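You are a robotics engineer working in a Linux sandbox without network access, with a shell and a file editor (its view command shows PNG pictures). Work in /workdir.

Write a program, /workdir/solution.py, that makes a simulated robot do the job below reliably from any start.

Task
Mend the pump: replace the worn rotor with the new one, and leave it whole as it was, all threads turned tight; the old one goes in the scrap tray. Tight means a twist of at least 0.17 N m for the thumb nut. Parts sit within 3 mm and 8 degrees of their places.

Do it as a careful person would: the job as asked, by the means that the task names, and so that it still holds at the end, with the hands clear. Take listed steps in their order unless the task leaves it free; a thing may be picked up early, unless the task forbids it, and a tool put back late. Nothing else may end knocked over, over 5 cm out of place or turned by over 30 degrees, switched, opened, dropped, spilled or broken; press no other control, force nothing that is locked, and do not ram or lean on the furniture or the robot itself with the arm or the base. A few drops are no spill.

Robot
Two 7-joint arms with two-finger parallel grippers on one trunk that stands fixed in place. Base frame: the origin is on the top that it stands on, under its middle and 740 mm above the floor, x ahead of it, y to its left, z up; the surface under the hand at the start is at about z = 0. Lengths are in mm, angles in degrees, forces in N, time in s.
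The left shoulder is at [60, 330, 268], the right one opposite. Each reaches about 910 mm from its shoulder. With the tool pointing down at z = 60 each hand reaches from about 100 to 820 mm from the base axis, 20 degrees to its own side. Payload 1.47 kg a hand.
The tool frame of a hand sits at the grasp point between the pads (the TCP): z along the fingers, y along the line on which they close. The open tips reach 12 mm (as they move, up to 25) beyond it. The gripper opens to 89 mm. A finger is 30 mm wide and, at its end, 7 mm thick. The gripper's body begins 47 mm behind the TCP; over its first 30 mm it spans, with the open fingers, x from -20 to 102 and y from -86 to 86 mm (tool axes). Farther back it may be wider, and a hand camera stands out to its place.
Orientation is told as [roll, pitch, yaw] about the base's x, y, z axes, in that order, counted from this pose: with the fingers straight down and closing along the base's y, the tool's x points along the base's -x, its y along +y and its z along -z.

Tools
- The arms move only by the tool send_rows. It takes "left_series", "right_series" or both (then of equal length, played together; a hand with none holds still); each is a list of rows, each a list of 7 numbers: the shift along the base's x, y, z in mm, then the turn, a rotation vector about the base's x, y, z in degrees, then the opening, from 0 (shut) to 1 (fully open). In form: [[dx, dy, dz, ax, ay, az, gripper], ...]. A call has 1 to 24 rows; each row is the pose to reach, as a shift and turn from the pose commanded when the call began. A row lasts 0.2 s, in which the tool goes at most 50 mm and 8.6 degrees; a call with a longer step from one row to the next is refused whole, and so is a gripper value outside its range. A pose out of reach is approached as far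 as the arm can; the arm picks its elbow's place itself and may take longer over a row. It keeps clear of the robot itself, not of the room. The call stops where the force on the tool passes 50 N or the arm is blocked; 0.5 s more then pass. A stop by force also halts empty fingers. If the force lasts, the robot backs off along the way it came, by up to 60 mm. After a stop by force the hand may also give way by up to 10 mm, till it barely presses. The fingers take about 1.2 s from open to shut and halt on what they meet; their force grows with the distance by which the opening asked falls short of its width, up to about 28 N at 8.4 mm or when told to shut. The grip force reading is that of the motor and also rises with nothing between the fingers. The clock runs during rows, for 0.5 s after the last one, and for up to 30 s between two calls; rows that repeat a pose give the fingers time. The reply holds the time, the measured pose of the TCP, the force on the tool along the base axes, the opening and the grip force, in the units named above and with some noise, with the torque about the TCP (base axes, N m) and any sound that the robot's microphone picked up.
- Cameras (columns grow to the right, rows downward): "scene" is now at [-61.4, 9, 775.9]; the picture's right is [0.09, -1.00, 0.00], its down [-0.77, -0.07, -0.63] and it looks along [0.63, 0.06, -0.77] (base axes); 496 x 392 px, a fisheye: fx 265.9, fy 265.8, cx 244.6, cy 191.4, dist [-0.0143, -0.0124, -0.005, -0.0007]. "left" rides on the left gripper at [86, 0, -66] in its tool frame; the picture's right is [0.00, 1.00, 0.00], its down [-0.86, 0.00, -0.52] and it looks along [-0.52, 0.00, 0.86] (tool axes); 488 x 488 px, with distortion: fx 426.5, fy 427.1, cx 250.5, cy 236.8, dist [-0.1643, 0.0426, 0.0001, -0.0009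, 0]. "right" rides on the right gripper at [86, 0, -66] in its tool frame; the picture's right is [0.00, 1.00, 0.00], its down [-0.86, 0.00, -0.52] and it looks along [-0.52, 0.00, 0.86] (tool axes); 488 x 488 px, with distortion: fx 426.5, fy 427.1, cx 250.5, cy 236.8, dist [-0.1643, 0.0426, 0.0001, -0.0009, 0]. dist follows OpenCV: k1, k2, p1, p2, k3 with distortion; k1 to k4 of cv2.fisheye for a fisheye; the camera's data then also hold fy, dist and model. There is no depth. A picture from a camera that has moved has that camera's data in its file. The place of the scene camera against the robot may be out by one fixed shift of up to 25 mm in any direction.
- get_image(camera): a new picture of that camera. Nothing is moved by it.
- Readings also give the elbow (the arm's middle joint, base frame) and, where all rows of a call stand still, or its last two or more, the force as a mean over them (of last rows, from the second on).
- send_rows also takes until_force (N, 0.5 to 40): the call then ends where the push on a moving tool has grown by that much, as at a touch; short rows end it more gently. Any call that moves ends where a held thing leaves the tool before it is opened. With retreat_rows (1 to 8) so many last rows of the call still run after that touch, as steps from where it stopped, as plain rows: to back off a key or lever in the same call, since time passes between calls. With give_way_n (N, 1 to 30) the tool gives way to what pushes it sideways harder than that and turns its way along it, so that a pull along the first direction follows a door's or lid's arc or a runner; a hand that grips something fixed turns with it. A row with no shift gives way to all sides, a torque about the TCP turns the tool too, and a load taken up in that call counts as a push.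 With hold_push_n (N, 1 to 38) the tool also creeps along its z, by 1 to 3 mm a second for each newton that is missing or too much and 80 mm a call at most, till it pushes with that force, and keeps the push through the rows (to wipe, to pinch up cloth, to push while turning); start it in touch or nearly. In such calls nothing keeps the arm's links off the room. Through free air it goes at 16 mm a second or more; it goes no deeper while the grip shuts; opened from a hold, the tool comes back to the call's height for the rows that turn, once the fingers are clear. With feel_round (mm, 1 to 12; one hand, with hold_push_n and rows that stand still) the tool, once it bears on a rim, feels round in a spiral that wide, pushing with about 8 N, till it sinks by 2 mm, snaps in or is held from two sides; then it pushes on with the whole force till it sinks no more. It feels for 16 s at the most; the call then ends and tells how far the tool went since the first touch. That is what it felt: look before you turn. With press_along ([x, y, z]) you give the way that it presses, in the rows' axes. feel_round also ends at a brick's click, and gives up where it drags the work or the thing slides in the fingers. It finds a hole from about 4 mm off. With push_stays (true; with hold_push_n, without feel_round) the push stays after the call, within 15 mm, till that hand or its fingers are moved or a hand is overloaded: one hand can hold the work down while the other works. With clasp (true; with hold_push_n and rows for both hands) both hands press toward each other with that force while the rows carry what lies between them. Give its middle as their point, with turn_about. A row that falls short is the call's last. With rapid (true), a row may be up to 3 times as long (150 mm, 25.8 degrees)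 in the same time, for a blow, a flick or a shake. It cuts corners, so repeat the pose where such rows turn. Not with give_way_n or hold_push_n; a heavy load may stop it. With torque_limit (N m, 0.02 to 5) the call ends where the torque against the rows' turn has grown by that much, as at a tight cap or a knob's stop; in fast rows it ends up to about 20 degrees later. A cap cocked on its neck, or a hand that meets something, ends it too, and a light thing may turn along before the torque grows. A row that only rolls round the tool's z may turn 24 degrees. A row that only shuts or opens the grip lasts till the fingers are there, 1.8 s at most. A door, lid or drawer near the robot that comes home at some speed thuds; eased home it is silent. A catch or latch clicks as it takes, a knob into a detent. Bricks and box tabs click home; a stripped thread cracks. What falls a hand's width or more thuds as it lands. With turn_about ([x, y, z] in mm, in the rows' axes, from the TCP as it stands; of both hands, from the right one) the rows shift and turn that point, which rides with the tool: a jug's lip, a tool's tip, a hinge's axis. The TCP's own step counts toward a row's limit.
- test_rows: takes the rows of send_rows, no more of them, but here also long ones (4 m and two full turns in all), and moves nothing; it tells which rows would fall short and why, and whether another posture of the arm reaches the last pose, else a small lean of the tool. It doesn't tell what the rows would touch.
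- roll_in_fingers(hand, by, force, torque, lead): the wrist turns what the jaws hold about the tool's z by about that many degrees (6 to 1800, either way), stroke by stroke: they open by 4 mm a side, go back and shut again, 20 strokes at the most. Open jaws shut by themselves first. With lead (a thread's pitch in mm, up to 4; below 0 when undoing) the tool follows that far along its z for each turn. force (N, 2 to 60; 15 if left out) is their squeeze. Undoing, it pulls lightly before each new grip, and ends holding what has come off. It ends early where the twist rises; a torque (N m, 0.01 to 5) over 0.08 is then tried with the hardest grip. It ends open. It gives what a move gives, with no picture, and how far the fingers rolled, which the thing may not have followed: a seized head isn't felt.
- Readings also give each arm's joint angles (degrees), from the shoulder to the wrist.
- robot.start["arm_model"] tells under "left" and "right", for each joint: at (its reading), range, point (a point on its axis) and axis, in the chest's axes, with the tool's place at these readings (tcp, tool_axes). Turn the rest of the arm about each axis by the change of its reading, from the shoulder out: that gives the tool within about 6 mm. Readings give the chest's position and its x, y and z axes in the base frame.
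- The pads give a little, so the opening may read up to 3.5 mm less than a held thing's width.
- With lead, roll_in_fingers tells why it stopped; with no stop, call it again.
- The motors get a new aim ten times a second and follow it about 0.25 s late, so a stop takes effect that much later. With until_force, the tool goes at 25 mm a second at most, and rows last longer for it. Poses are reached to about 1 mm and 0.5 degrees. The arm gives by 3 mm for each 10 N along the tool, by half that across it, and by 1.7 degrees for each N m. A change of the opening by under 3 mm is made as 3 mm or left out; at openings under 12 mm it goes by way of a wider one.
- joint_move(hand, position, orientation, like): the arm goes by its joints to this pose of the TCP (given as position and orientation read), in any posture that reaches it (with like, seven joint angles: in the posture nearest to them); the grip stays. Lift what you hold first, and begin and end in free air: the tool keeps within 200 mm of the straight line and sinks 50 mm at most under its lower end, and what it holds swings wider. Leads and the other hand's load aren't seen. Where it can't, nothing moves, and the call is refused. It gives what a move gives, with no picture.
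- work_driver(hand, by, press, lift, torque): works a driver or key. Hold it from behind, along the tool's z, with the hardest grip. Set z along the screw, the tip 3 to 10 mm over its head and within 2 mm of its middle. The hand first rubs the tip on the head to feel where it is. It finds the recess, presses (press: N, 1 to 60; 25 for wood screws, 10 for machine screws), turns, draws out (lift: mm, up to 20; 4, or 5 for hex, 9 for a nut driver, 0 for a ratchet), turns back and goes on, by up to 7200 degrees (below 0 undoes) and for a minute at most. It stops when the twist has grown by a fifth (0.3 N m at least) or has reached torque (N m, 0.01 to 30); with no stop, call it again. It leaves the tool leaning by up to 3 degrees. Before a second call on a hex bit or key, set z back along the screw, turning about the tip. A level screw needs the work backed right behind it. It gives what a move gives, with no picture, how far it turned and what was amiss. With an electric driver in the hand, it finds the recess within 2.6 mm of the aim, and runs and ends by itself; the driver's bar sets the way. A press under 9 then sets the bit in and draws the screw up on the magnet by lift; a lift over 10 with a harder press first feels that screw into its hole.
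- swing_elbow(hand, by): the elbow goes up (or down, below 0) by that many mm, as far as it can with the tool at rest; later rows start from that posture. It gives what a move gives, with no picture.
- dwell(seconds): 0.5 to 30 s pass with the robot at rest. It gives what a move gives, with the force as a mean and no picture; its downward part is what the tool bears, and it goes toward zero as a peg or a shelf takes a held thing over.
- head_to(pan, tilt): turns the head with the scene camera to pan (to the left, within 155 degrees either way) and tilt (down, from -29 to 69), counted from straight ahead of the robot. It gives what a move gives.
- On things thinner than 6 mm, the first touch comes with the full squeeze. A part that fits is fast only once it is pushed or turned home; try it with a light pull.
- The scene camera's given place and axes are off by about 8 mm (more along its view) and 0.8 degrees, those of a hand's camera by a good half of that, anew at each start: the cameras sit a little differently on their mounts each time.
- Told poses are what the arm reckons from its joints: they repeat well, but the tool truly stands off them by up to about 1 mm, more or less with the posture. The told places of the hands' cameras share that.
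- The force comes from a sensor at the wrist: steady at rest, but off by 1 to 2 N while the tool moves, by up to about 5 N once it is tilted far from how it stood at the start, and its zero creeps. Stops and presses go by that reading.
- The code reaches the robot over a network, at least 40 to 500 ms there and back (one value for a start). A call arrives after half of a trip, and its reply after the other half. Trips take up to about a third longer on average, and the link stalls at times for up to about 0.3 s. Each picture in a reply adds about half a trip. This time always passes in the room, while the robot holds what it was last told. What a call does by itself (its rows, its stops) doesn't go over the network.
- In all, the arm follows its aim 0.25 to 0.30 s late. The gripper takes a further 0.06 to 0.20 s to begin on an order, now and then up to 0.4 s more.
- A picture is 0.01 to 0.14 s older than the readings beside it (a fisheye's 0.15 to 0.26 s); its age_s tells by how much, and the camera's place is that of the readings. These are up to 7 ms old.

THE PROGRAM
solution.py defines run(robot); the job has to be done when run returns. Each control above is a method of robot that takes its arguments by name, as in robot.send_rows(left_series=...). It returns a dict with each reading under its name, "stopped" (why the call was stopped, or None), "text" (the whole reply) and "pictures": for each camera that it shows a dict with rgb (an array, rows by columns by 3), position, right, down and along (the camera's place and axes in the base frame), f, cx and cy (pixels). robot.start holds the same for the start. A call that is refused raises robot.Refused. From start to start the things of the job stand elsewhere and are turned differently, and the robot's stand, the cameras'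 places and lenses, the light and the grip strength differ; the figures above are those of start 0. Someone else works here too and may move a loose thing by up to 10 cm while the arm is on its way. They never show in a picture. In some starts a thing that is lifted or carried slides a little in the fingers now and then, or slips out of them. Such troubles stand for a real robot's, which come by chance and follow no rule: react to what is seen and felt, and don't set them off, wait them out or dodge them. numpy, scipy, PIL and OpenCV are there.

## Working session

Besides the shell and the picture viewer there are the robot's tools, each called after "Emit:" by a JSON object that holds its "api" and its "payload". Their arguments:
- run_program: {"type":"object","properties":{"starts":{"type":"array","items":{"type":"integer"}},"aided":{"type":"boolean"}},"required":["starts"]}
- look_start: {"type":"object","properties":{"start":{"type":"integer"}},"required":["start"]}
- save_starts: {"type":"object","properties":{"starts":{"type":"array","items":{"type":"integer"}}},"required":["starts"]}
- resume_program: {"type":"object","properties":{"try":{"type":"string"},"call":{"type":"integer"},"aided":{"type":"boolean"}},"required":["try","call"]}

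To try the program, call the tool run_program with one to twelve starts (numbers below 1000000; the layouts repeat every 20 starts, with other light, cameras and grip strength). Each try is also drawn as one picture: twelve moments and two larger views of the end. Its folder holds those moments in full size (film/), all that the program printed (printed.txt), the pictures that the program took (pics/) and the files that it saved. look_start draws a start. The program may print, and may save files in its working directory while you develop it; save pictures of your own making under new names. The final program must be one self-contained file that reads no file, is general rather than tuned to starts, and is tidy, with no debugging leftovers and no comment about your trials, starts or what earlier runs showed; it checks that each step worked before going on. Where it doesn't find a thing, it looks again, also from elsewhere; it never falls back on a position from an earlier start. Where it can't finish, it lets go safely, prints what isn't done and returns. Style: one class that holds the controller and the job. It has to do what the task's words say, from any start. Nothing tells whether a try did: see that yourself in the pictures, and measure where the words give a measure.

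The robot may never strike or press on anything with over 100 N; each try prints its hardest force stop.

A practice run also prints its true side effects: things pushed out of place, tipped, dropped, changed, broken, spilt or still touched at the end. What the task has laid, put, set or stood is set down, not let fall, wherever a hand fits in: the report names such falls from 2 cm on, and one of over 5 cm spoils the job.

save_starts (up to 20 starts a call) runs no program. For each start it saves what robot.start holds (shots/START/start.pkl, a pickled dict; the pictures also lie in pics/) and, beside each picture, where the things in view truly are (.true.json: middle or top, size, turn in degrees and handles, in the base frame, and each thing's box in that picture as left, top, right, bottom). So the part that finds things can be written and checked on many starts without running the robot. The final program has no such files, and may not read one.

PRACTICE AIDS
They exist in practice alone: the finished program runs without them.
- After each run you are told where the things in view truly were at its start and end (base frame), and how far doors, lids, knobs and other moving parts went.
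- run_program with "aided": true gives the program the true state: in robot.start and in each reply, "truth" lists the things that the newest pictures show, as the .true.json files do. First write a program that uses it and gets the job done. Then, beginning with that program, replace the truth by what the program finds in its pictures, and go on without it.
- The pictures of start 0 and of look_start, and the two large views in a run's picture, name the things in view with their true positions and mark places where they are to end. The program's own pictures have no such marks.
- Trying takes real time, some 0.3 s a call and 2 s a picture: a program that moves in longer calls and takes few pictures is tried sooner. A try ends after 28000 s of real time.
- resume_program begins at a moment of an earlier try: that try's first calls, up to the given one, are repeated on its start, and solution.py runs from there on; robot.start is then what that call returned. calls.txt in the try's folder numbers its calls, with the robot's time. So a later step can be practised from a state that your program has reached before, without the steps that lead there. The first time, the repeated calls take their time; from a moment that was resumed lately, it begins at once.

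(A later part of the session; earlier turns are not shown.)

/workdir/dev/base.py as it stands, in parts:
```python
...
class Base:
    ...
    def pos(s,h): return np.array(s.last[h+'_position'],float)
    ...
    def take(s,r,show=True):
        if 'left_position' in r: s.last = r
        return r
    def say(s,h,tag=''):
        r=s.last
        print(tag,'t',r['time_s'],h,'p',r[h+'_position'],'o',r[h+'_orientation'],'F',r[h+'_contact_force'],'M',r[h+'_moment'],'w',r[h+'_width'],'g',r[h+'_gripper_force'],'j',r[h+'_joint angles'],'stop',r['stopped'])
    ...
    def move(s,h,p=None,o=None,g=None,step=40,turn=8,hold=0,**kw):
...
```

View /workdir/dev/a.png

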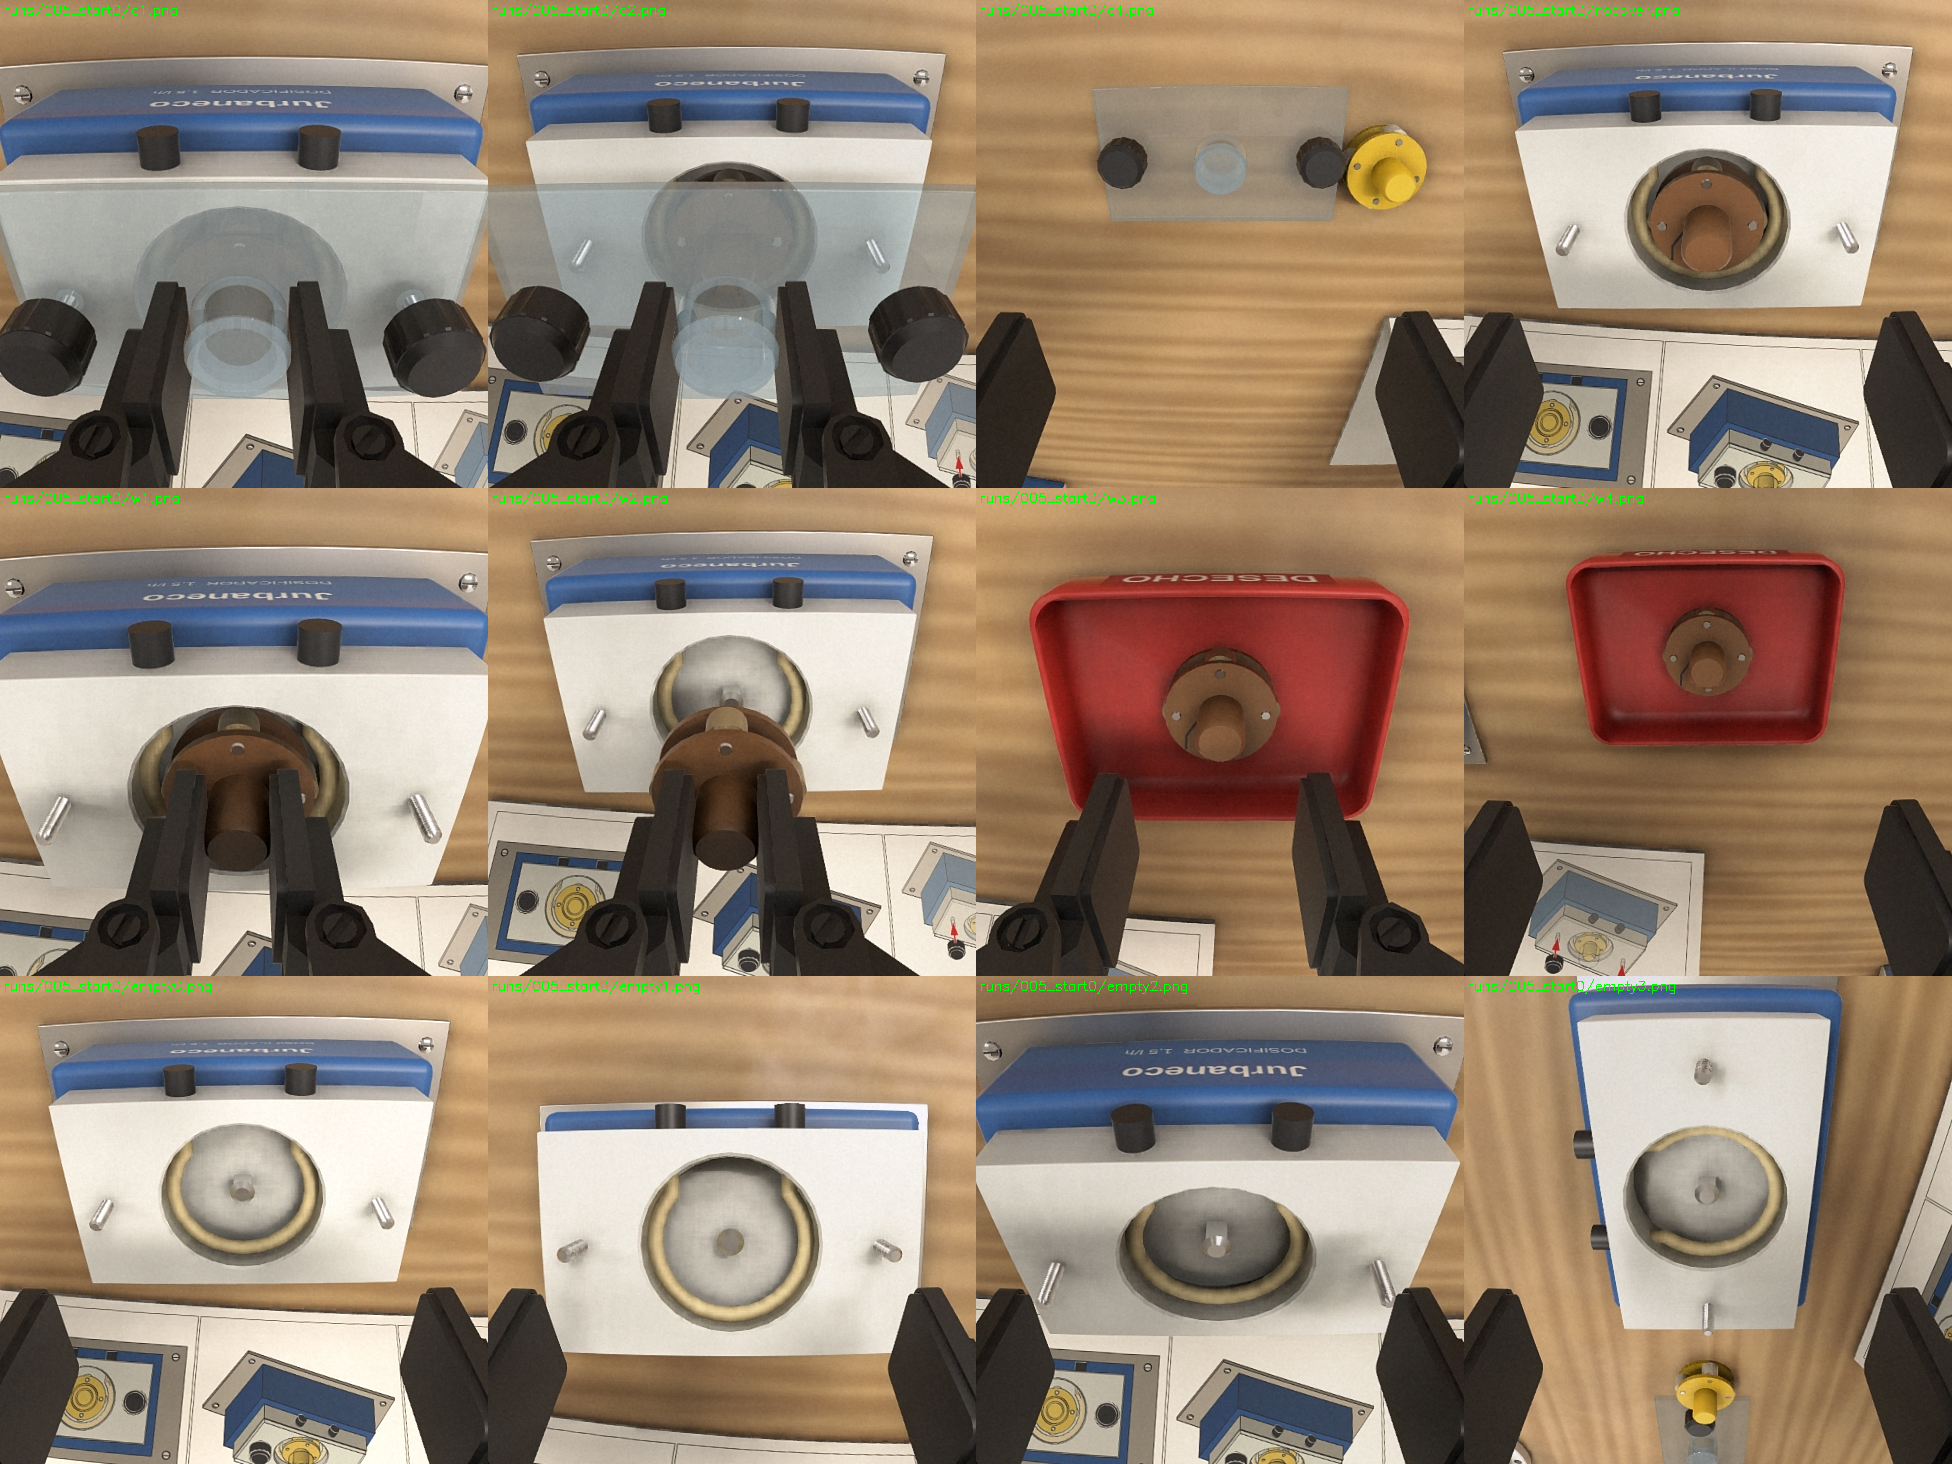

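```bash
cd /workdir; python3 -c "
import pickle
for s in range(20):
    d=pickle.load(open(f'shots/{s}/start.pkl','rb'))
    print(s,d['left_position'],d['left_orientation'],d['left_joint angles'],'|',d['right_position'],d['right_joint angles'],d['head pan, tilt'], d['pictures']['right']['f'],d['pictures']['right']['cx'],d['pictures']['right']['cy'], d['pictures']['right']['rgb'].shape, d['pictures']['right']['dist'][:2])
"
cat > dev/e4.py <<'EOF'
import time
def run(robot):
    b=Base(robot)
    T={}
    t0=time.time()
    for x in robot.start['truth']:
        if 'centre' in x: T[x['name']]=x
    pickle.dump(robot.start['truth'],open('truth.pkl','wb'))
    P=np.array(T['pump cover']['centre'][:2]); N=np.array(T['new rotor']['centre'][:2])
    def pic(c,name):
        r=robot.get_image(camera=c); p=r['pictures'][c]
        if c!='scene': p['tcp']=b.pos(c); p['ori']=b.last[c+'_orientation']; p['width']=b.last[c+'_width']
        pickle.dump(p,open(name+'.pkl','wb')); cv2.imwrite(name+'.png',p['rgb'][:,:,::-1])
    b.move('left',[280,470,300],[0,0,0]); b.say('left')
    b.move('right',[280,-470,300],[0,0,0]); b.say('right')
    b.take(robot.head_to(pan=0,tilt=62)); pic('scene','scene')
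    h='right'
    b.move(h,[*P,240],[0,0,0]); b.say(h); pic(h,'r_hi')
    for yaw in (0,-90,-180):
        b.move(h,[*P,160],[0,0,yaw],hold=2); b.say(h); pic(h,'r_%d'%-yaw)
    b.move(h,[*N,180],[0,0,-90]); b.move(h,[*N,100],[0,0,-90],hold=2); b.say(h); pic(h,'r_new')
    b.move(h,[*N,200]); b.move(h,[280,-470,300],[0,0,0])
    h='left'
    b.move(h,[*P,240],[0,0,0])
    for yaw in (0,90,180):
        b.move(h,[*P,160],[0,0,yaw],hold=2); b.say(h); pic(h,'l_%d'%yaw)
    print('real',time.time()-t0)
EOF
cat dev/base.py dev/e4.py > solution.py
```

```text
0 [426.0, 181.3, 280.9] [0.0, 0.0, 0.0] [38.9, -16.6, -14.9, 124.6, -4.4, 71.5, -154.0] | [367.6, -135.3, 347.4] [59.8, -24.1, -21.5, 119.0, -8.7, 83.7, -139.1] [5.2, 50.6] 426.5 250.5 236.8 (488, 488, 3) [-0.1643  0.0426]
1 [316.5, 52.1, 380.9] [-0.1, -0.1, 0.0] [40.5, -18.6, 5.5, 110.6, 1.8, 87.8, -134.4] | [350.0, -175.0, 351.3] [62.4, -32.6, -24.5, 123.3, -13.0, 87.0, -138.0] [2.5, 45.0] 426.5 250.5 236.8 (488, 488, 3) [-0.1643  0.0426]
2 [382.6, 85.3, 368.9] [0.1, -0.1, 0.0] [42.2, -13.7, -4.2, 108.1, -1.1, 85.6, -141.8] | [396.9, -237.3, 283.5] [76.0, -40.4, -46.1, 130.5, -28.3, 81.2, -137.7] [13.8, 68.8] 426.5 250.5 236.8 (488, 488, 3) [-0.1643  0.0426]
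3 [367.1, 136.4, 369.8] [0.0, 0.0, 0.0] [62.9, -24.2, -23.5, 114.9, -9.4, 87.5, -138.3] | [432.0, -164.8, 301.8] [84.4, -24.0, -50.6, 118.6, -18.8, 77.9, -139.5] [-4.1, 47.3] 426.5 250.5 236.8 (488, 488, 3) [-0.1643  0.0426]
4 [373.3, 117.1, 340.9] [0.0, 0.0, -0.1] [52.3, -20.1, -14.9, 117.8, -5.1, 81.7, -141.1] | [351.0, -174.8, 354.2] [62.6, -32.3, -24.7, 122.5, -12.9, 87.5, -138.0] [-12.1, 64.1] 426.5 250.5 236.8 (488, 488, 3) [-0.1643  0.0426]
5 [366.3, 136.2, 328.0] [-0.1, 0.0, -0.1] [61.4, -25.0, -23.2, 122.5, -9.6, 80.9, -138.4] | [408.4, -217.7, 308.9] [78.5, -35.4, -46.0, 124.0, -24.8, 82.9, -138.4] [18.2, 68.8] 426.5 250.5 236.8 (488, 488, 3) [-0.1643  0.0426]
6 [384.1, 78.7, 357.7] [0.0, -0.1, -0.1] [39.8, -13.1, -1.7, 109.5, -0.4, 83.5, -141.8] | [328.8, -212.4, 382.3] [63.1, -39.6, -24.6, 121.7, -15.4, 95.1, -137.7] [-16.7, 39.5] 426.5 250.5 236.8 (488, 488, 3) [-0.1643  0.0426]
7 [351.0, 301.9, 368.3] [0.0, 0.0, 0.0] [56.1, -44.5, -30.6, 124.1, -21.0, 95.8, -149.0] | [389.5, -37.2, 296.2] [37.3, -7.4, 4.0, 113.7, 0.6, 73.7, -138.8] [23.9, 68.8] 426.5 250.5 236.8 (488, 488, 3) [-0.1643  0.0426]
8 [356.4, 162.7, 340.1] [0.0, 0.1, 0.0] [62.7, -30.3, -24.9, 123.7, -12.3, 84.4, -137.9] | [377.5, -101.7, 293.3] [47.8, -17.3, -10.6, 123.5, -3.1, 73.6, -141.5] [29.4, 63.2] 426.5 250.5 236.8 (488, 488, 3) [-0.1643  0.0426]
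9 [372.3, 121.5, 369.8] [0.0, 0.0, 0.0] [60.4, -21.0, -21.1, 113.0, -7.5, 86.8, -139.0] | [352.0, -171.8, 345.6] [62.4, -32.1, -24.7, 123.9, -12.9, 85.8, -138.0] [-4.3, 53.5] 426.5 250.5 236.8 (488, 488, 3) [-0.1643  0.0426]
10 [469.4, 242.4, 293.4] [0.0, 0.0, 0.0] [74.0, -21.2, -53.3, 117.9, -17.4, 75.8, -152.9] | [425.5, -181.8, 288.5] [81.6, -27.4, -49.4, 122.9, -21.0, 76.5, -139.3] [-7.2, 61.7] 426.5 250.5 236.8 (488, 488, 3) [-0.1643  0.0426]
11 [351.8, 172.4, 361.9] [0.0, 0.0, 0.0] [61.2, -31.3, -23.5, 120.9, -12.0, 88.2, -138.8] | [418.5, -197.8, 303.6] [81.3, -31.5, -48.2, 122.5, -23.3, 80.5, -138.3] [-24.0, 40.8] 426.5 250.5 236.8 (488, 488, 3) [-0.1643  0.0426]
12 [380.3, 264.1, 304.9] [0.0, 0.0, 0.0] [65.7, -41.7, -39.0, 130.6, -24.9, 84.6, -142.9] | [378.5, -101.5, 356.5] [53.0, -17.1, -14.5, 112.7, -4.2, 83.9, -140.3] [31.6, 66.8] 426.5 250.5 236.8 (488, 488, 3) [-0.1643  0.0426]
13 [380.7, 91.4, 341.5] [0.0, 0.0, 0.0] [48.2, -15.5, -9.9, 114.1, -2.7, 81.2, -140.9] | [377.0, -269.0, 345.1] [72.9, -45.0, -40.0, 123.8, -27.2, 93.4, -139.0] [-4.5, 64.0] 426.5 250.5 236.8 (488, 488, 3) [-0.1643  0.0426]
14 [436.5, 154.1, 282.0] [0.0, 0.0, 0.0] [39.8, -12.4, -13.4, 120.8, -3.0, 71.3, -152.4] | [350.1, -177.1, 371.6] [63.2, -32.4, -24.6, 119.7, -13.0, 90.1, -137.9] [-7.8, 59.1] 426.5 250.5 236.8 (488, 488, 3) [-0.1643  0.0426]
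15 [337.1, 432.5, 351.8] [0.0, 0.0, -0.1] [-39.5, -36.5, 13.1, 127.9, 7.7, 88.0, 150.7] | [390.1, 33.7, 329.9] [43.1, 2.3, 4.8, 97.5, -0.2, 80.1, -132.2] [46.7, 68.8] 426.5 250.5 236.8 (488, 488, 3) [-0.1643  0.0426]
16 [369.3, 130.5, 319.8] [0.0, 0.0, 0.0] [57.0, -23.2, -19.7, 123.1, -7.8, 78.9, -139.7] | [371.2, -124.0, 358.2] [59.4, -21.7, -20.6, 115.5, -7.5, 85.0, -139.2] [12.3, 40.4] 426.5 250.5 236.8 (488, 488, 3) [-0.1643  0.0426]
17 [382.8, 84.7, 340.5] [-0.1, -0.1, 0.1] [47.6, -14.5, -8.9, 113.4, -2.3, 80.8, -140.6] | [392.3, -246.1, 305.1] [74.7, -41.5, -43.8, 128.0, -27.5, 85.1, -138.5] [1.4, 54.6] 426.5 250.5 236.8 (488, 488, 3) [-0.1643  0.0426]
18 [418.0, 332.9, 296.9] [0.1, 0.0, 0.0] [-58.4, -36.3, 44.5, 127.3, 24.7, 81.2, 155.9] | [462.6, -17.0, 320.3] [25.4, 6.1, 13.3, 94.7, -1.4, 79.3, -141.1] [14.0, 42.0] 426.5 250.5 236.8 (488, 488, 3) [-0.1643  0.0426]
19 [417.4, 199.8, 298.3] [0.0, 0.0, 0.0] [38.5, -20.0, -15.8, 124.5, -5.5, 74.8, -155.0] | [368.8, -132.1, 339.8] [60.7, -23.9, -22.3, 119.9, -8.9, 82.4, -138.6] [1.1, 50.3] 426.5 250.5 236.8 (488, 488, 3) [-0.1643  0.0426]
```

Emit:
{"api": "run_program", "payload": {"starts": [5,11,15,18], "aided": true}}

```text
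start 5: the program ran to its end; ended at 45 s after 24 calls; force stops 0; side effects: none; picture: runs/006_start5/film.png
truly, at the start (base frame, mm): new rotor middle [136.0, -43.0, 18.0], turned 12.0 degrees; pump cover middle [310.0, -50.0, 87.0], turned -90.0 degrees; thumb nut middle [310.0, 2.0, 89.0], turned -90.0 degrees; thumb nut middle [310.0, -102.0, 89.0], turned -90.0 degrees; worn rotor middle [310.0, -50.0, 74.0], turned -90.0 degrees; scrap tray top [290.0, 200.0, 4.0], turned -90.0 degrees; leaflet middle [531.0, 35.0, 133.0], turned -85.0 degrees; scrap tray middle [290.0, 200.0, 14.0], turned -90.0 degrees
truly, at the end (base frame, mm): new rotor middle [136.0, -43.0, 18.0], turned 12.0 degrees; pump cover middle [310.0, -50.0, 87.0], turned -90.0 degrees; thumb nut middle [310.0, 2.0, 89.0], turned -90.0 degrees; thumb nut middle [310.0, -102.0, 89.0], turned -90.0 degrees; worn rotor middle [310.0, -50.0, 74.0], turned -90.0 degrees; scrap tray top [290.0, 200.0, 4.0], turned -90.0 degrees; leaflet middle [531.0, 35.0, 133.0], turned -85.0 degrees; scrap tray middle [290.0, 200.0, 14.0], turned -90.0 degrees
 t 3.2 left p [280.4, 469.8, 300.2] o [-0.1, 0.0, -0.1] F [0.1, -0.1, -0.2] M [0.01, 0.02, 0.0] w 88.8 g 0.0 j [43.3, -71.0, -39.8, 137.2, -38.7, 104.7, -163.5] stop None
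 t 6.3 right p [280.8, -469.5, 300.7] o [0.0, 0.0, 0.0] F [0.0, 0.1, 0.3] M [-0.01, -0.02, 0.0] w 88.8 g 0.1 j [48.5, -74.8, -40.2, 136.5, -41.1, 108.5, -159.4] stop None
 t 10.8 right p [309.6, -49.8, 239.4] o [-0.2, 0.0, -0.1] F [0.1, -0.1, 0.2] M [0.03, 0.01, -0.01] w 88.8 g 0.0 j [79.0, -21.0, -27.5, 133.5, -10.6, 65.9, -122.5] stop None
 t 13.3 right p [309.5, -50.4, 159.4] o [-0.1, 0.0, -0.1] F [-0.5, 0.1, -0.4] M [-0.01, -0.07, 0.0] w 88.8 g 0.1 j [81.1, -15.2, -32.1, 142.4, -10.4, 51.1, -123.5] stop None
 t 17.1 right p [310.1, -49.7, 160.6] o [0.1, 0.1, -90.0] F [-0.1, 0.0, -0.1] M [0.01, -0.02, 0.0] w 88.8 g 0.1 j [67.0, -13.7, -18.3, 142.4, -5.5, 50.6, -37.3] stop None
 t 20.9 right p [310.3, -49.8, 159.9] o [0.0, 0.0, -179.7] F [-0.2, 0.1, 0.2] M [-0.02, -0.03, 0.0] w 88.8 g 0.1 j [57.1, -13.0, -8.7, 142.4, -2.6, 50.5, 50.0] stop None
 t 25.9 right p [136.6, -43.0, 100.4] o [0.2, -0.1, -90.1] F [0.0, 0.0, 0.3] M [0.01, 0.0, 0.0] w 88.8 g 0.0 j [82.7, -21.6, -8.2, 161.4, -5.0, 40.1, -11.0] stop None
 t 37.3 left p [308.7, -51.0, 159.2] o [0.1, 0.1, 0.4] F [-0.2, 0.0, 0.0] M [0.01, -0.02, 0.0] w 88.8 g 0.0 j [72.3, 2.2, -15.6, 126.4, 0.8, 51.7, -123.4] stop None
 t 41.0 left p [310.6, -50.0, 159.7] o [0.3, 0.1, 89.6] F [-0.2, 0.0, -0.2] M [0.0, -0.02, 0.0] w 88.8 g 0.1 j [70.8, 2.2, -14.4, 126.3, 1.0, 51.7, -34.6] stop None
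 t 44.8 left p [310.2, -49.8, 160.1] o [0.1, -0.4, -180.0] F [-0.1, -0.1, -0.2] M [0.02, 0.0, 0.0] w 88.8 g 0.0 j [69.5, 2.1, -13.1, 126.4, 1.1, 51.8, 55.8] stop None
real 69.65605592727661

start 11: the program ran to its end; ended at 49 s after 24 calls; force stops 0; side effects: none; picture: runs/006_start11/film.png
truly, at the start (base frame, mm): new rotor middle [233.0, -246.0, 18.0], turned 113.0 degrees; pump cover middle [310.0, 0.0, 87.0], turned -90.0 degrees; thumb nut middle [310.0, 52.0, 89.0], turned -90.0 degrees; thumb nut middle [310.0, -52.0, 89.0], turned -90.0 degrees; worn rotor middle [310.0, 0.0, 74.0], turned -90.0 degrees; scrap tray top [290.0, 250.0, 4.0], turned -90.0 degrees; leaflet middle [554.0, -85.0, 133.0], turned -74.0 degrees; scrap tray middle [290.0, 250.0, 14.0], turned -90.0 degrees
truly, at the end (base frame, mm): new rotor middle [233.0, -246.0, 18.0], turned 113.0 degrees; pump cover middle [310.0, 0.0, 87.0], turned -90.0 degrees; thumb nut middle [310.0, 52.0, 89.0], turned -90.0 degrees; thumb nut middle [310.0, -52.0, 89.0], turned -90.0 degrees; worn rotor middle [310.0, 0.0, 74.0], turned -90.0 degrees; scrap tray top [290.0, 250.0, 4.0], turned -90.0 degrees; leaflet middle [554.0, -85.0, 133.0], turned -74.0 degrees; scrap tray middle [290.0, 250.0, 14.0], turned -90.0 degrees
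 t 3.1 left p [280.3, 469.4, 299.6] o [0.0, 0.0, 0.0] F [0.1, -0.1, 0.3] M [0.0, 0.0, 0.01] w 88.9 g 0.0 j [44.0, -71.6, -39.9, 137.3, -39.1, 105.2, -162.8] stop None
 t 6.3 right p [280.7, -469.6, 299.3] o [0.0, -0.1, 0.0] F [0.0, 0.2, 0.3] M [-0.04, 0.01, 0.0] w 88.9 g 0.1 j [48.2, -74.8, -40.3, 136.8, -41.1, 108.2, -159.6] stop None
 t 12.2 right p [309.4, -1.0, 240.2] o [0.0, -0.1, 0.0] F [0.0, -0.2, 0.6] M [0.04, -0.01, 0.0] w 88.9 g 0.0 j [80.1, -12.5, -25.4, 126.8, -5.9, 64.6, -122.2] stop None
 t 15.2 right p [310.3, 1.1, 160.6] o [0.0, -0.1, 0.0] F [-0.3, 0.1, 0.6] M [-0.02, -0.04, 0.0] w 88.9 g 0.0 j [79.2, -6.0, -25.9, 134.7, -3.4, 50.7, -124.4] stop None
 t 19.3 right p [309.8, -0.3, 160.3] o [0.0, 0.3, -90.0] F [-0.3, -0.4, 0.3] M [0.06, -0.03, 0.0] w 88.9 g 0.1 j [71.0, -6.0, -18.0, 135.2, -2.1, 50.2, -35.5] stop None
 t 23.2 right p [310.3, -0.1, 159.3] o [-0.1, -0.1, 179.9] F [0.2, 0.2, 0.1] M [-0.03, 0.03, 0.01] w 88.9 g 0.2 j [70.1, -5.7, -17.1, 135.0, -2.0, 50.4, 54.4] stop None
 t 28.6 right p [233.3, -246.1, 100.7] o [0.1, 0.1, -89.9] F [0.0, 0.1, 0.5] M [-0.02, 0.01, 0.01] w 88.9 g 0.0 j [58.7, -65.7, -43.5, 177.0, -42.6, 67.7, -33.6] stop None
 t 40.1 left p [309.4, -1.2, 160.1] o [0.0, 0.0, -0.1] F [0.0, 0.1, 0.2] M [-0.01, 0.0, 0.0] w 88.9 g 0.1 j [73.2, -5.7, -19.9, 134.8, -2.6, 50.6, -125.1] stop None
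 t 44.2 left p [310.8, 0.0, 159.1] o [0.0, -0.1, 90.0] F [0.1, -0.2, 0.0] M [0.02, 0.03, -0.01] w 88.9 g 0.0 j [65.8, -5.4, -12.8, 134.9, -1.6, 50.5, -36.0] stop None
 t 48.2 left p [309.5, -0.1, 160.3] o [0.1, -0.1, 180.0] F [0.3, -0.1, 0.0] M [-0.01, 0.04, 0.0] w 88.9 g 0.0 j [58.9, -5.6, -5.9, 135.0, -0.6, 50.5, 53.3] stop None
real 73.89863681793213

start 15: the program did not end by itself; ended at 22634 s after 26781 calls; force stops 0; side effects: none; picture: runs/006_start15/film.png
truly, at the start (base frame, mm): new rotor middle [147.0, 82.0, 18.0], turned -38.0 degrees; pump cover middle [310.0, 100.0, 87.0], turned -90.0 degrees; thumb nut middle [310.0, 152.0, 89.0], turned -90.0 degrees; thumb nut middle [310.0, 48.0, 89.0], turned -90.0 degrees; worn rotor middle [310.0, 100.0, 74.0], turned -90.0 degrees; scrap tray top [290.0, 350.0, 4.0], turned -90.0 degrees; leaflet middle [598.0, -7.0, 133.0], turned -75.0 degrees; scrap tray middle [290.0, 350.0, 14.0], turned -90.0 degrees
truly, at the end (base frame, mm): pump cover middle [310.0, 100.0, 87.0], turned -90.0 degrees; thumb nut middle [310.0, 152.0, 89.0], turned -90.0 degrees; thumb nut middle [310.0, 48.0, 89.0], turned -90.0 degrees; worn rotor middle [310.0, 100.0, 74.0], turned -90.0 degrees; scrap tray top [290.0, 350.0, 4.0], turned -90.0 degrees; scrap tray middle [290.0, 350.0, 14.0], turned -90.0 degrees; leaflet middle [598.0, -7.0, 133.0], turned -75.0 degrees
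 t 1.3 left p [279.9, 470.2, 299.2] o [-0.1, 0.0, -0.1] F [0.1, 0.3, -0.1] M [-0.04, 0.03, 0.0] w 88.7 g 0.0 j [-41.4, -44.1, 6.1, 141.6, 4.4, 82.4, 142.4] stop None
 t 5.3 right p [280.1, -469.3, 301.1] o [0.0, -0.1, 0.0] F [0.1, -0.1, 0.2] M [0.0, 0.01, 0.0] w 88.7 g 0.0 j [43.5, -71.2, -39.6, 137.2, -38.7, 104.9, -163.2] stop None
 t 11.5 right p [310.3, 98.9, 239.1] o [0.1, 0.0, 0.1] F [0.1, 0.0, -0.1] M [0.01, 0.02, 0.0] w 88.7 g 0.0 j [72.6, 4.8, -13.4, 109.6, 1.2, 65.7, -121.2] stop None
 t 13.9 right p [309.1, 100.6, 160.2] o [0.1, 0.0, 0.1] F [-0.1, -0.3, -0.3] M [0.06, -0.02, 0.0] w 88.7 g 0.1 j [71.4, 9.6, -11.9, 117.1, 2.5, 53.4, -121.9] stop None
 t 17.5 right p [310.3, 100.2, 159.6] o [0.0, 0.1, -90.0] F [-0.2, -0.2, 0.0] M [0.02, -0.03, 0.0] w 88.7 g 0.1 j [79.4, 10.1, -20.6, 117.0, 4.5, 53.5, -33.5] stop None
 t 21.1 right p [310.0, 99.7, 160.1] o [-0.3, 0.0, 179.9] F [0.6, 0.2, -0.1] M [-0.03, 0.1, 0.01] w 88.7 g 0.0 j [88.1, 10.6, -29.6, 117.3, 6.6, 53.4, 55.1] stop None
 t 26.4 right p [147.2, 82.2, 99.9] o [-0.1, 0.1, -90.2] F [0.4, -0.2, 0.1] M [0.03, 0.06, 0.0] w 88.7 g 0.2 j [100.0, 2.6, -22.0, 137.4, 1.7, 40.1, -13.1] stop None
 t 35.6 left p [310.2, 99.4, 160.4] o [-0.2, -0.1, 0.0] F [-0.2, -0.1, 0.1] M [0.02, -0.03, 0.01] w 88.7 g 0.1 j [-42.0, -74.7, 66.9, 142.8, 62.8, 90.9, 171.8] stop None
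 t 36.6 left p [310.2, 99.5, 160.4] o [-0.2, -0.1, 1.0] F [-0.2, 0.3, 0.2] M [-0.06, 0.0, 0.01] w 88.7 g 0.0 j [-42.1, -74.9, 66.9, 142.9, 62.9, 91.1, 172.7] stop None

start 18: the program did not end by itself; ended at 22128 s after 27626 calls; force stops 0; side effects: none; picture: runs/006_start18/film.png
truly, at the start (base frame, mm): new rotor middle [356.0, -121.0, 18.0], turned -148.0 degrees; pump cover middle [310.0, 100.0, 87.0], turned -90.0 degrees; thumb nut middle [310.0, 152.0, 89.0], turned -90.0 degrees; thumb nut middle [310.0, 48.0, 89.0], turned -90.0 degrees; worn rotor middle [310.0, 100.0, 74.0], turned -90.0 degrees; leaflet middle [541.0, 53.0, 133.0], turned -86.0 degrees; scrap tray middle [290.0, 350.0, 14.0], turned -90.0 degrees
truly, at the end (base frame, mm): new rotor middle [356.0, -121.0, 18.0], turned -148.0 degrees; pump cover middle [310.0, 100.0, 87.0], turned -90.0 degrees; thumb nut middle [310.0, 152.0, 89.0], turned -90.0 degrees; thumb nut middle [310.0, 48.0, 89.0], turned -90.0 degrees; worn rotor middle [310.0, 100.0, 74.0], turned -90.0 degrees; scrap tray top [290.0, 350.0, 4.0], turned -90.0 degrees; leaflet middle [541.0, 53.0, 133.0], turned -86.0 degrees; scrap tray middle [290.0, 350.0, 14.0], turned -90.0 degrees
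 t 2.4 left p [279.8, 469.8, 300.4] o [0.1, 0.0, 0.0] F [-0.3, -0.3, -0.3] M [0.04, -0.04, 0.0] w 88.8 g 0.0 j [-59.7, -47.0, 18.5, 141.0, 13.4, 84.6, 131.9] stop None
 t 6.3 right p [280.3, -469.3, 300.6] o [0.0, -0.1, 0.0] F [0.0, 0.1, -0.1] M [-0.02, -0.02, 0.0] w 88.8 g 0.1 j [40.3, -68.8, -39.2, 137.6, -37.2, 102.6, -165.5] stop None
 t 12.2 right p [309.5, 98.2, 240.3] o [0.1, 0.0, 0.0] F [0.0, 0.3, -0.2] M [-0.07, -0.01, 0.0] w 88.8 g 0.1 j [72.0, 4.5, -12.6, 109.7, 1.1, 65.8, -121.0] stop None
 t 14.7 right p [309.8, 101.3, 159.1] o [0.1, 0.0, 0.0] F [-0.3, 0.1, -0.3] M [-0.02, -0.06, 0.01] w 88.8 g 0.1 j [70.7, 9.9, -11.2, 117.0, 2.4, 53.3, -121.8] stop None
 t 18.2 right p [310.4, 99.9, 159.7] o [-0.1, 0.0, -90.1] F [0.1, 0.2, 0.1] M [-0.04, 0.0, -0.01] w 88.8 g 0.0 j [78.6, 10.1, -19.7, 117.0, 4.3, 53.6, -33.3] stop None
 t 21.8 right p [309.6, 100.0, 160.5] o [-0.3, 0.0, -180.0] F [0.1, 0.1, 0.1] M [-0.02, 0.01, 0.0] w 88.8 g 0.1 j [87.1, 10.5, -28.5, 117.2, 6.4, 53.5, 55.1] stop None
 t 26.4 right p [356.2, -120.9, 100.2] o [0.2, 0.0, -89.9] F [0.0, 0.0, 0.2] M [-0.01, 0.0, 0.0] w 88.8 g 0.1 j [83.7, -12.0, -49.3, 149.0, -14.5, 39.7, -43.9] stop None
 t 36.5 left p [309.2, 99.5, 159.3] o [0.1, 0.0, 0.0] F [-0.3, 0.1, -0.1] M [-0.01, -0.05, 0.0] w 88.8 g 0.1 j [-41.6, -74.1, 67.2, 142.9, 62.4, 90.3, 172.2] stop None
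 t 37.5 left p [309.2, 99.5, 159.2] o [0.1, 0.0, 2.3] F [0.0, 0.4, 0.3] M [-0.06, -0.01, 0.0] w 88.8 g 0.1 j [-41.7, -74.4, 67.2, 142.9, 62.5, 90.6, 174.4] stop None
```

```bash
cd /workdir; for R in $(ls -d runs/* | tail -4); do echo $R; ls -la --time-style=full-iso $R/{solution.py,printed.txt} | awk '{print $7,$9}'; sed 's/ F .* j / j /' $R/printed.txt | cut -c1-220; done
```

```text
runs/006_start11
12:33:11.852689342 runs/006_start11/printed.txt
12:31:56.302031777 runs/006_start11/solution.py
 t 3.1 left p [280.3, 469.4, 299.6] o [0.0, 0.0, 0.0] j [44.0, -71.6, -39.9, 137.3, -39.1, 105.2, -162.8] stop None
 t 6.3 right p [280.7, -469.6, 299.3] o [0.0, -0.1, 0.0] j [48.2, -74.8, -40.3, 136.8, -41.1, 108.2, -159.6] stop None
 t 12.2 right p [309.4, -1.0, 240.2] o [0.0, -0.1, 0.0] j [80.1, -12.5, -25.4, 126.8, -5.9, 64.6, -122.2] stop None
 t 15.2 right p [310.3, 1.1, 160.6] o [0.0, -0.1, 0.0] j [79.2, -6.0, -25.9, 134.7, -3.4, 50.7, -124.4] stop None
 t 19.3 right p [309.8, -0.3, 160.3] o [0.0, 0.3, -90.0] j [71.0, -6.0, -18.0, 135.2, -2.1, 50.2, -35.5] stop None
 t 23.2 right p [310.3, -0.1, 159.3] o [-0.1, -0.1, 179.9] j [70.1, -5.7, -17.1, 135.0, -2.0, 50.4, 54.4] stop None
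 t 28.6 right p [233.3, -246.1, 100.7] o [0.1, 0.1, -89.9] j [58.7, -65.7, -43.5, 177.0, -42.6, 67.7, -33.6] stop None
 t 40.1 left p [309.4, -1.2, 160.1] o [0.0, 0.0, -0.1] j [73.2, -5.7, -19.9, 134.8, -2.6, 50.6, -125.1] stop None
 t 44.2 left p [310.8, 0.0, 159.1] o [0.0, -0.1, 90.0] j [65.8, -5.4, -12.8, 134.9, -1.6, 50.5, -36.0] stop None
 t 48.2 left p [309.5, -0.1, 160.3] o [0.1, -0.1, 180.0] j [58.9, -5.6, -5.9, 135.0, -0.6, 50.5, 53.3] stop None
real 73.89863681793213
runs/006_start15
12:32:54.928688723 runs/006_start15/printed.txt
12:31:55.653435646 runs/006_start15/solution.py
 t 1.3 left p [279.9, 470.2, 299.2] o [-0.1, 0.0, -0.1] j [-41.4, -44.1, 6.1, 141.6, 4.4, 82.4, 142.4] stop None
 t 5.3 right p [280.1, -469.3, 301.1] o [0.0, -0.1, 0.0] j [43.5, -71.2, -39.6, 137.2, -38.7, 104.9, -163.2] stop None
 t 11.5 right p [310.3, 98.9, 239.1] o [0.1, 0.0, 0.1] j [72.6, 4.8, -13.4, 109.6, 1.2, 65.7, -121.2] stop None
 t 13.9 right p [309.1, 100.6, 160.2] o [0.1, 0.0, 0.1] j [71.4, 9.6, -11.9, 117.1, 2.5, 53.4, -121.9] stop None
 t 17.5 right p [310.3, 100.2, 159.6] o [0.0, 0.1, -90.0] j [79.4, 10.1, -20.6, 117.0, 4.5, 53.5, -33.5] stop None
 t 21.1 right p [310.0, 99.7, 160.1] o [-0.3, 0.0, 179.9] j [88.1, 10.6, -29.6, 117.3, 6.6, 53.4, 55.1] stop None
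 t 26.4 right p [147.2, 82.2, 99.9] o [-0.1, 0.1, -90.2] j [100.0, 2.6, -22.0, 137.4, 1.7, 40.1, -13.1] stop None
 t 35.6 left p [310.2, 99.4, 160.4] o [-0.2, -0.1, 0.0] j [-42.0, -74.7, 66.9, 142.8, 62.8, 90.9, 171.8] stop None
 t 36.6 left p [310.2, 99.5, 160.4] o [-0.2, -0.1, 1.0] j [-42.1, -74.9, 66.9, 142.9, 62.9, 91.1, 172.7] stop None
runs/006_start18
12:32:54.276688699 runs/006_start18/printed.txt
12:31:56.413014950 runs/006_start18/solution.py
 t 2.4 left p [279.8, 469.8, 300.4] o [0.1, 0.0, 0.0] j [-59.7, -47.0, 18.5, 141.0, 13.4, 84.6, 131.9] stop None
 t 6.3 right p [280.3, -469.3, 300.6] o [0.0, -0.1, 0.0] j [40.3, -68.8, -39.2, 137.6, -37.2, 102.6, -165.5] stop None
 t 12.2 right p [309.5, 98.2, 240.3] o [0.1, 0.0, 0.0] j [72.0, 4.5, -12.6, 109.7, 1.1, 65.8, -121.0] stop None
 t 14.7 right p [309.8, 101.3, 159.1] o [0.1, 0.0, 0.0] j [70.7, 9.9, -11.2, 117.0, 2.4, 53.3, -121.8] stop None
 t 18.2 right p [310.4, 99.9, 159.7] o [-0.1, 0.0, -90.1] j [78.6, 10.1, -19.7, 117.0, 4.3, 53.6, -33.3] stop None
 t 21.8 right p [309.6, 100.0, 160.5] o [-0.3, 0.0, -180.0] j [87.1, 10.5, -28.5, 117.2, 6.4, 53.5, 55.1] stop None
 t 26.4 right p [356.2, -120.9, 100.2] o [0.2, 0.0, -89.9] j [83.7, -12.0, -49.3, 149.0, -14.5, 39.7, -43.9] stop None
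 t 36.5 left p [309.2, 99.5, 159.3] o [0.1, 0.0, 0.0] j [-41.6, -74.1, 67.2, 142.9, 62.4, 90.3, 172.2] stop None
 t 37.5 left p [309.2, 99.5, 159.2] o [0.1, 0.0, 2.3] j [-41.7, -74.4, 67.2, 142.9, 62.5, 90.6, 174.4] stop None
runs/006_start5
12:33:07.476689182 runs/006_start5/printed.txt
12:31:55.259072609 runs/006_start5/solution.py
 t 3.2 left p [280.4, 469.8, 300.2] o [-0.1, 0.0, -0.1] j [43.3, -71.0, -39.8, 137.2, -38.7, 104.7, -163.5] stop None
 t 6.3 right p [280.8, -469.5, 300.7] o [0.0, 0.0, 0.0] j [48.5, -74.8, -40.2, 136.5, -41.1, 108.5, -159.4] stop None
 t 10.8 right p [309.6, -49.8, 239.4] o [-0.2, 0.0, -0.1] j [79.0, -21.0, -27.5, 133.5, -10.6, 65.9, -122.5] stop None
 t 13.3 right p [309.5, -50.4, 159.4] o [-0.1, 0.0, -0.1] j [81.1, -15.2, -32.1, 142.4, -10.4, 51.1, -123.5] stop None
 t 17.1 right p [310.1, -49.7, 160.6] o [0.1, 0.1, -90.0] j [67.0, -13.7, -18.3, 142.4, -5.5, 50.6, -37.3] stop None
 t 20.9 right p [310.3, -49.8, 159.9] o [0.0, 0.0, -179.7] j [57.1, -13.0, -8.7, 142.4, -2.6, 50.5, 50.0] stop None
 t 25.9 right p [136.6, -43.0, 100.4] o [0.2, -0.1, -90.1] j [82.7, -21.6, -8.2, 161.4, -5.0, 40.1, -11.0] stop None
 t 37.3 left p [308.7, -51.0, 159.2] o [0.1, 0.1, 0.4] j [72.3, 2.2, -15.6, 126.4, 0.8, 51.7, -123.4] stop None
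 t 41.0 left p [310.6, -50.0, 159.7] o [0.3, 0.1, 89.6] j [70.8, 2.2, -14.4, 126.3, 1.0, 51.7, -34.6] stop None
 t 44.8 left p [310.2, -49.8, 160.1] o [0.1, -0.4, -180.0] j [69.5, 2.1, -13.1, 126.4, 1.1, 51.8, 55.8] stop None
real 69.65605592727661
```

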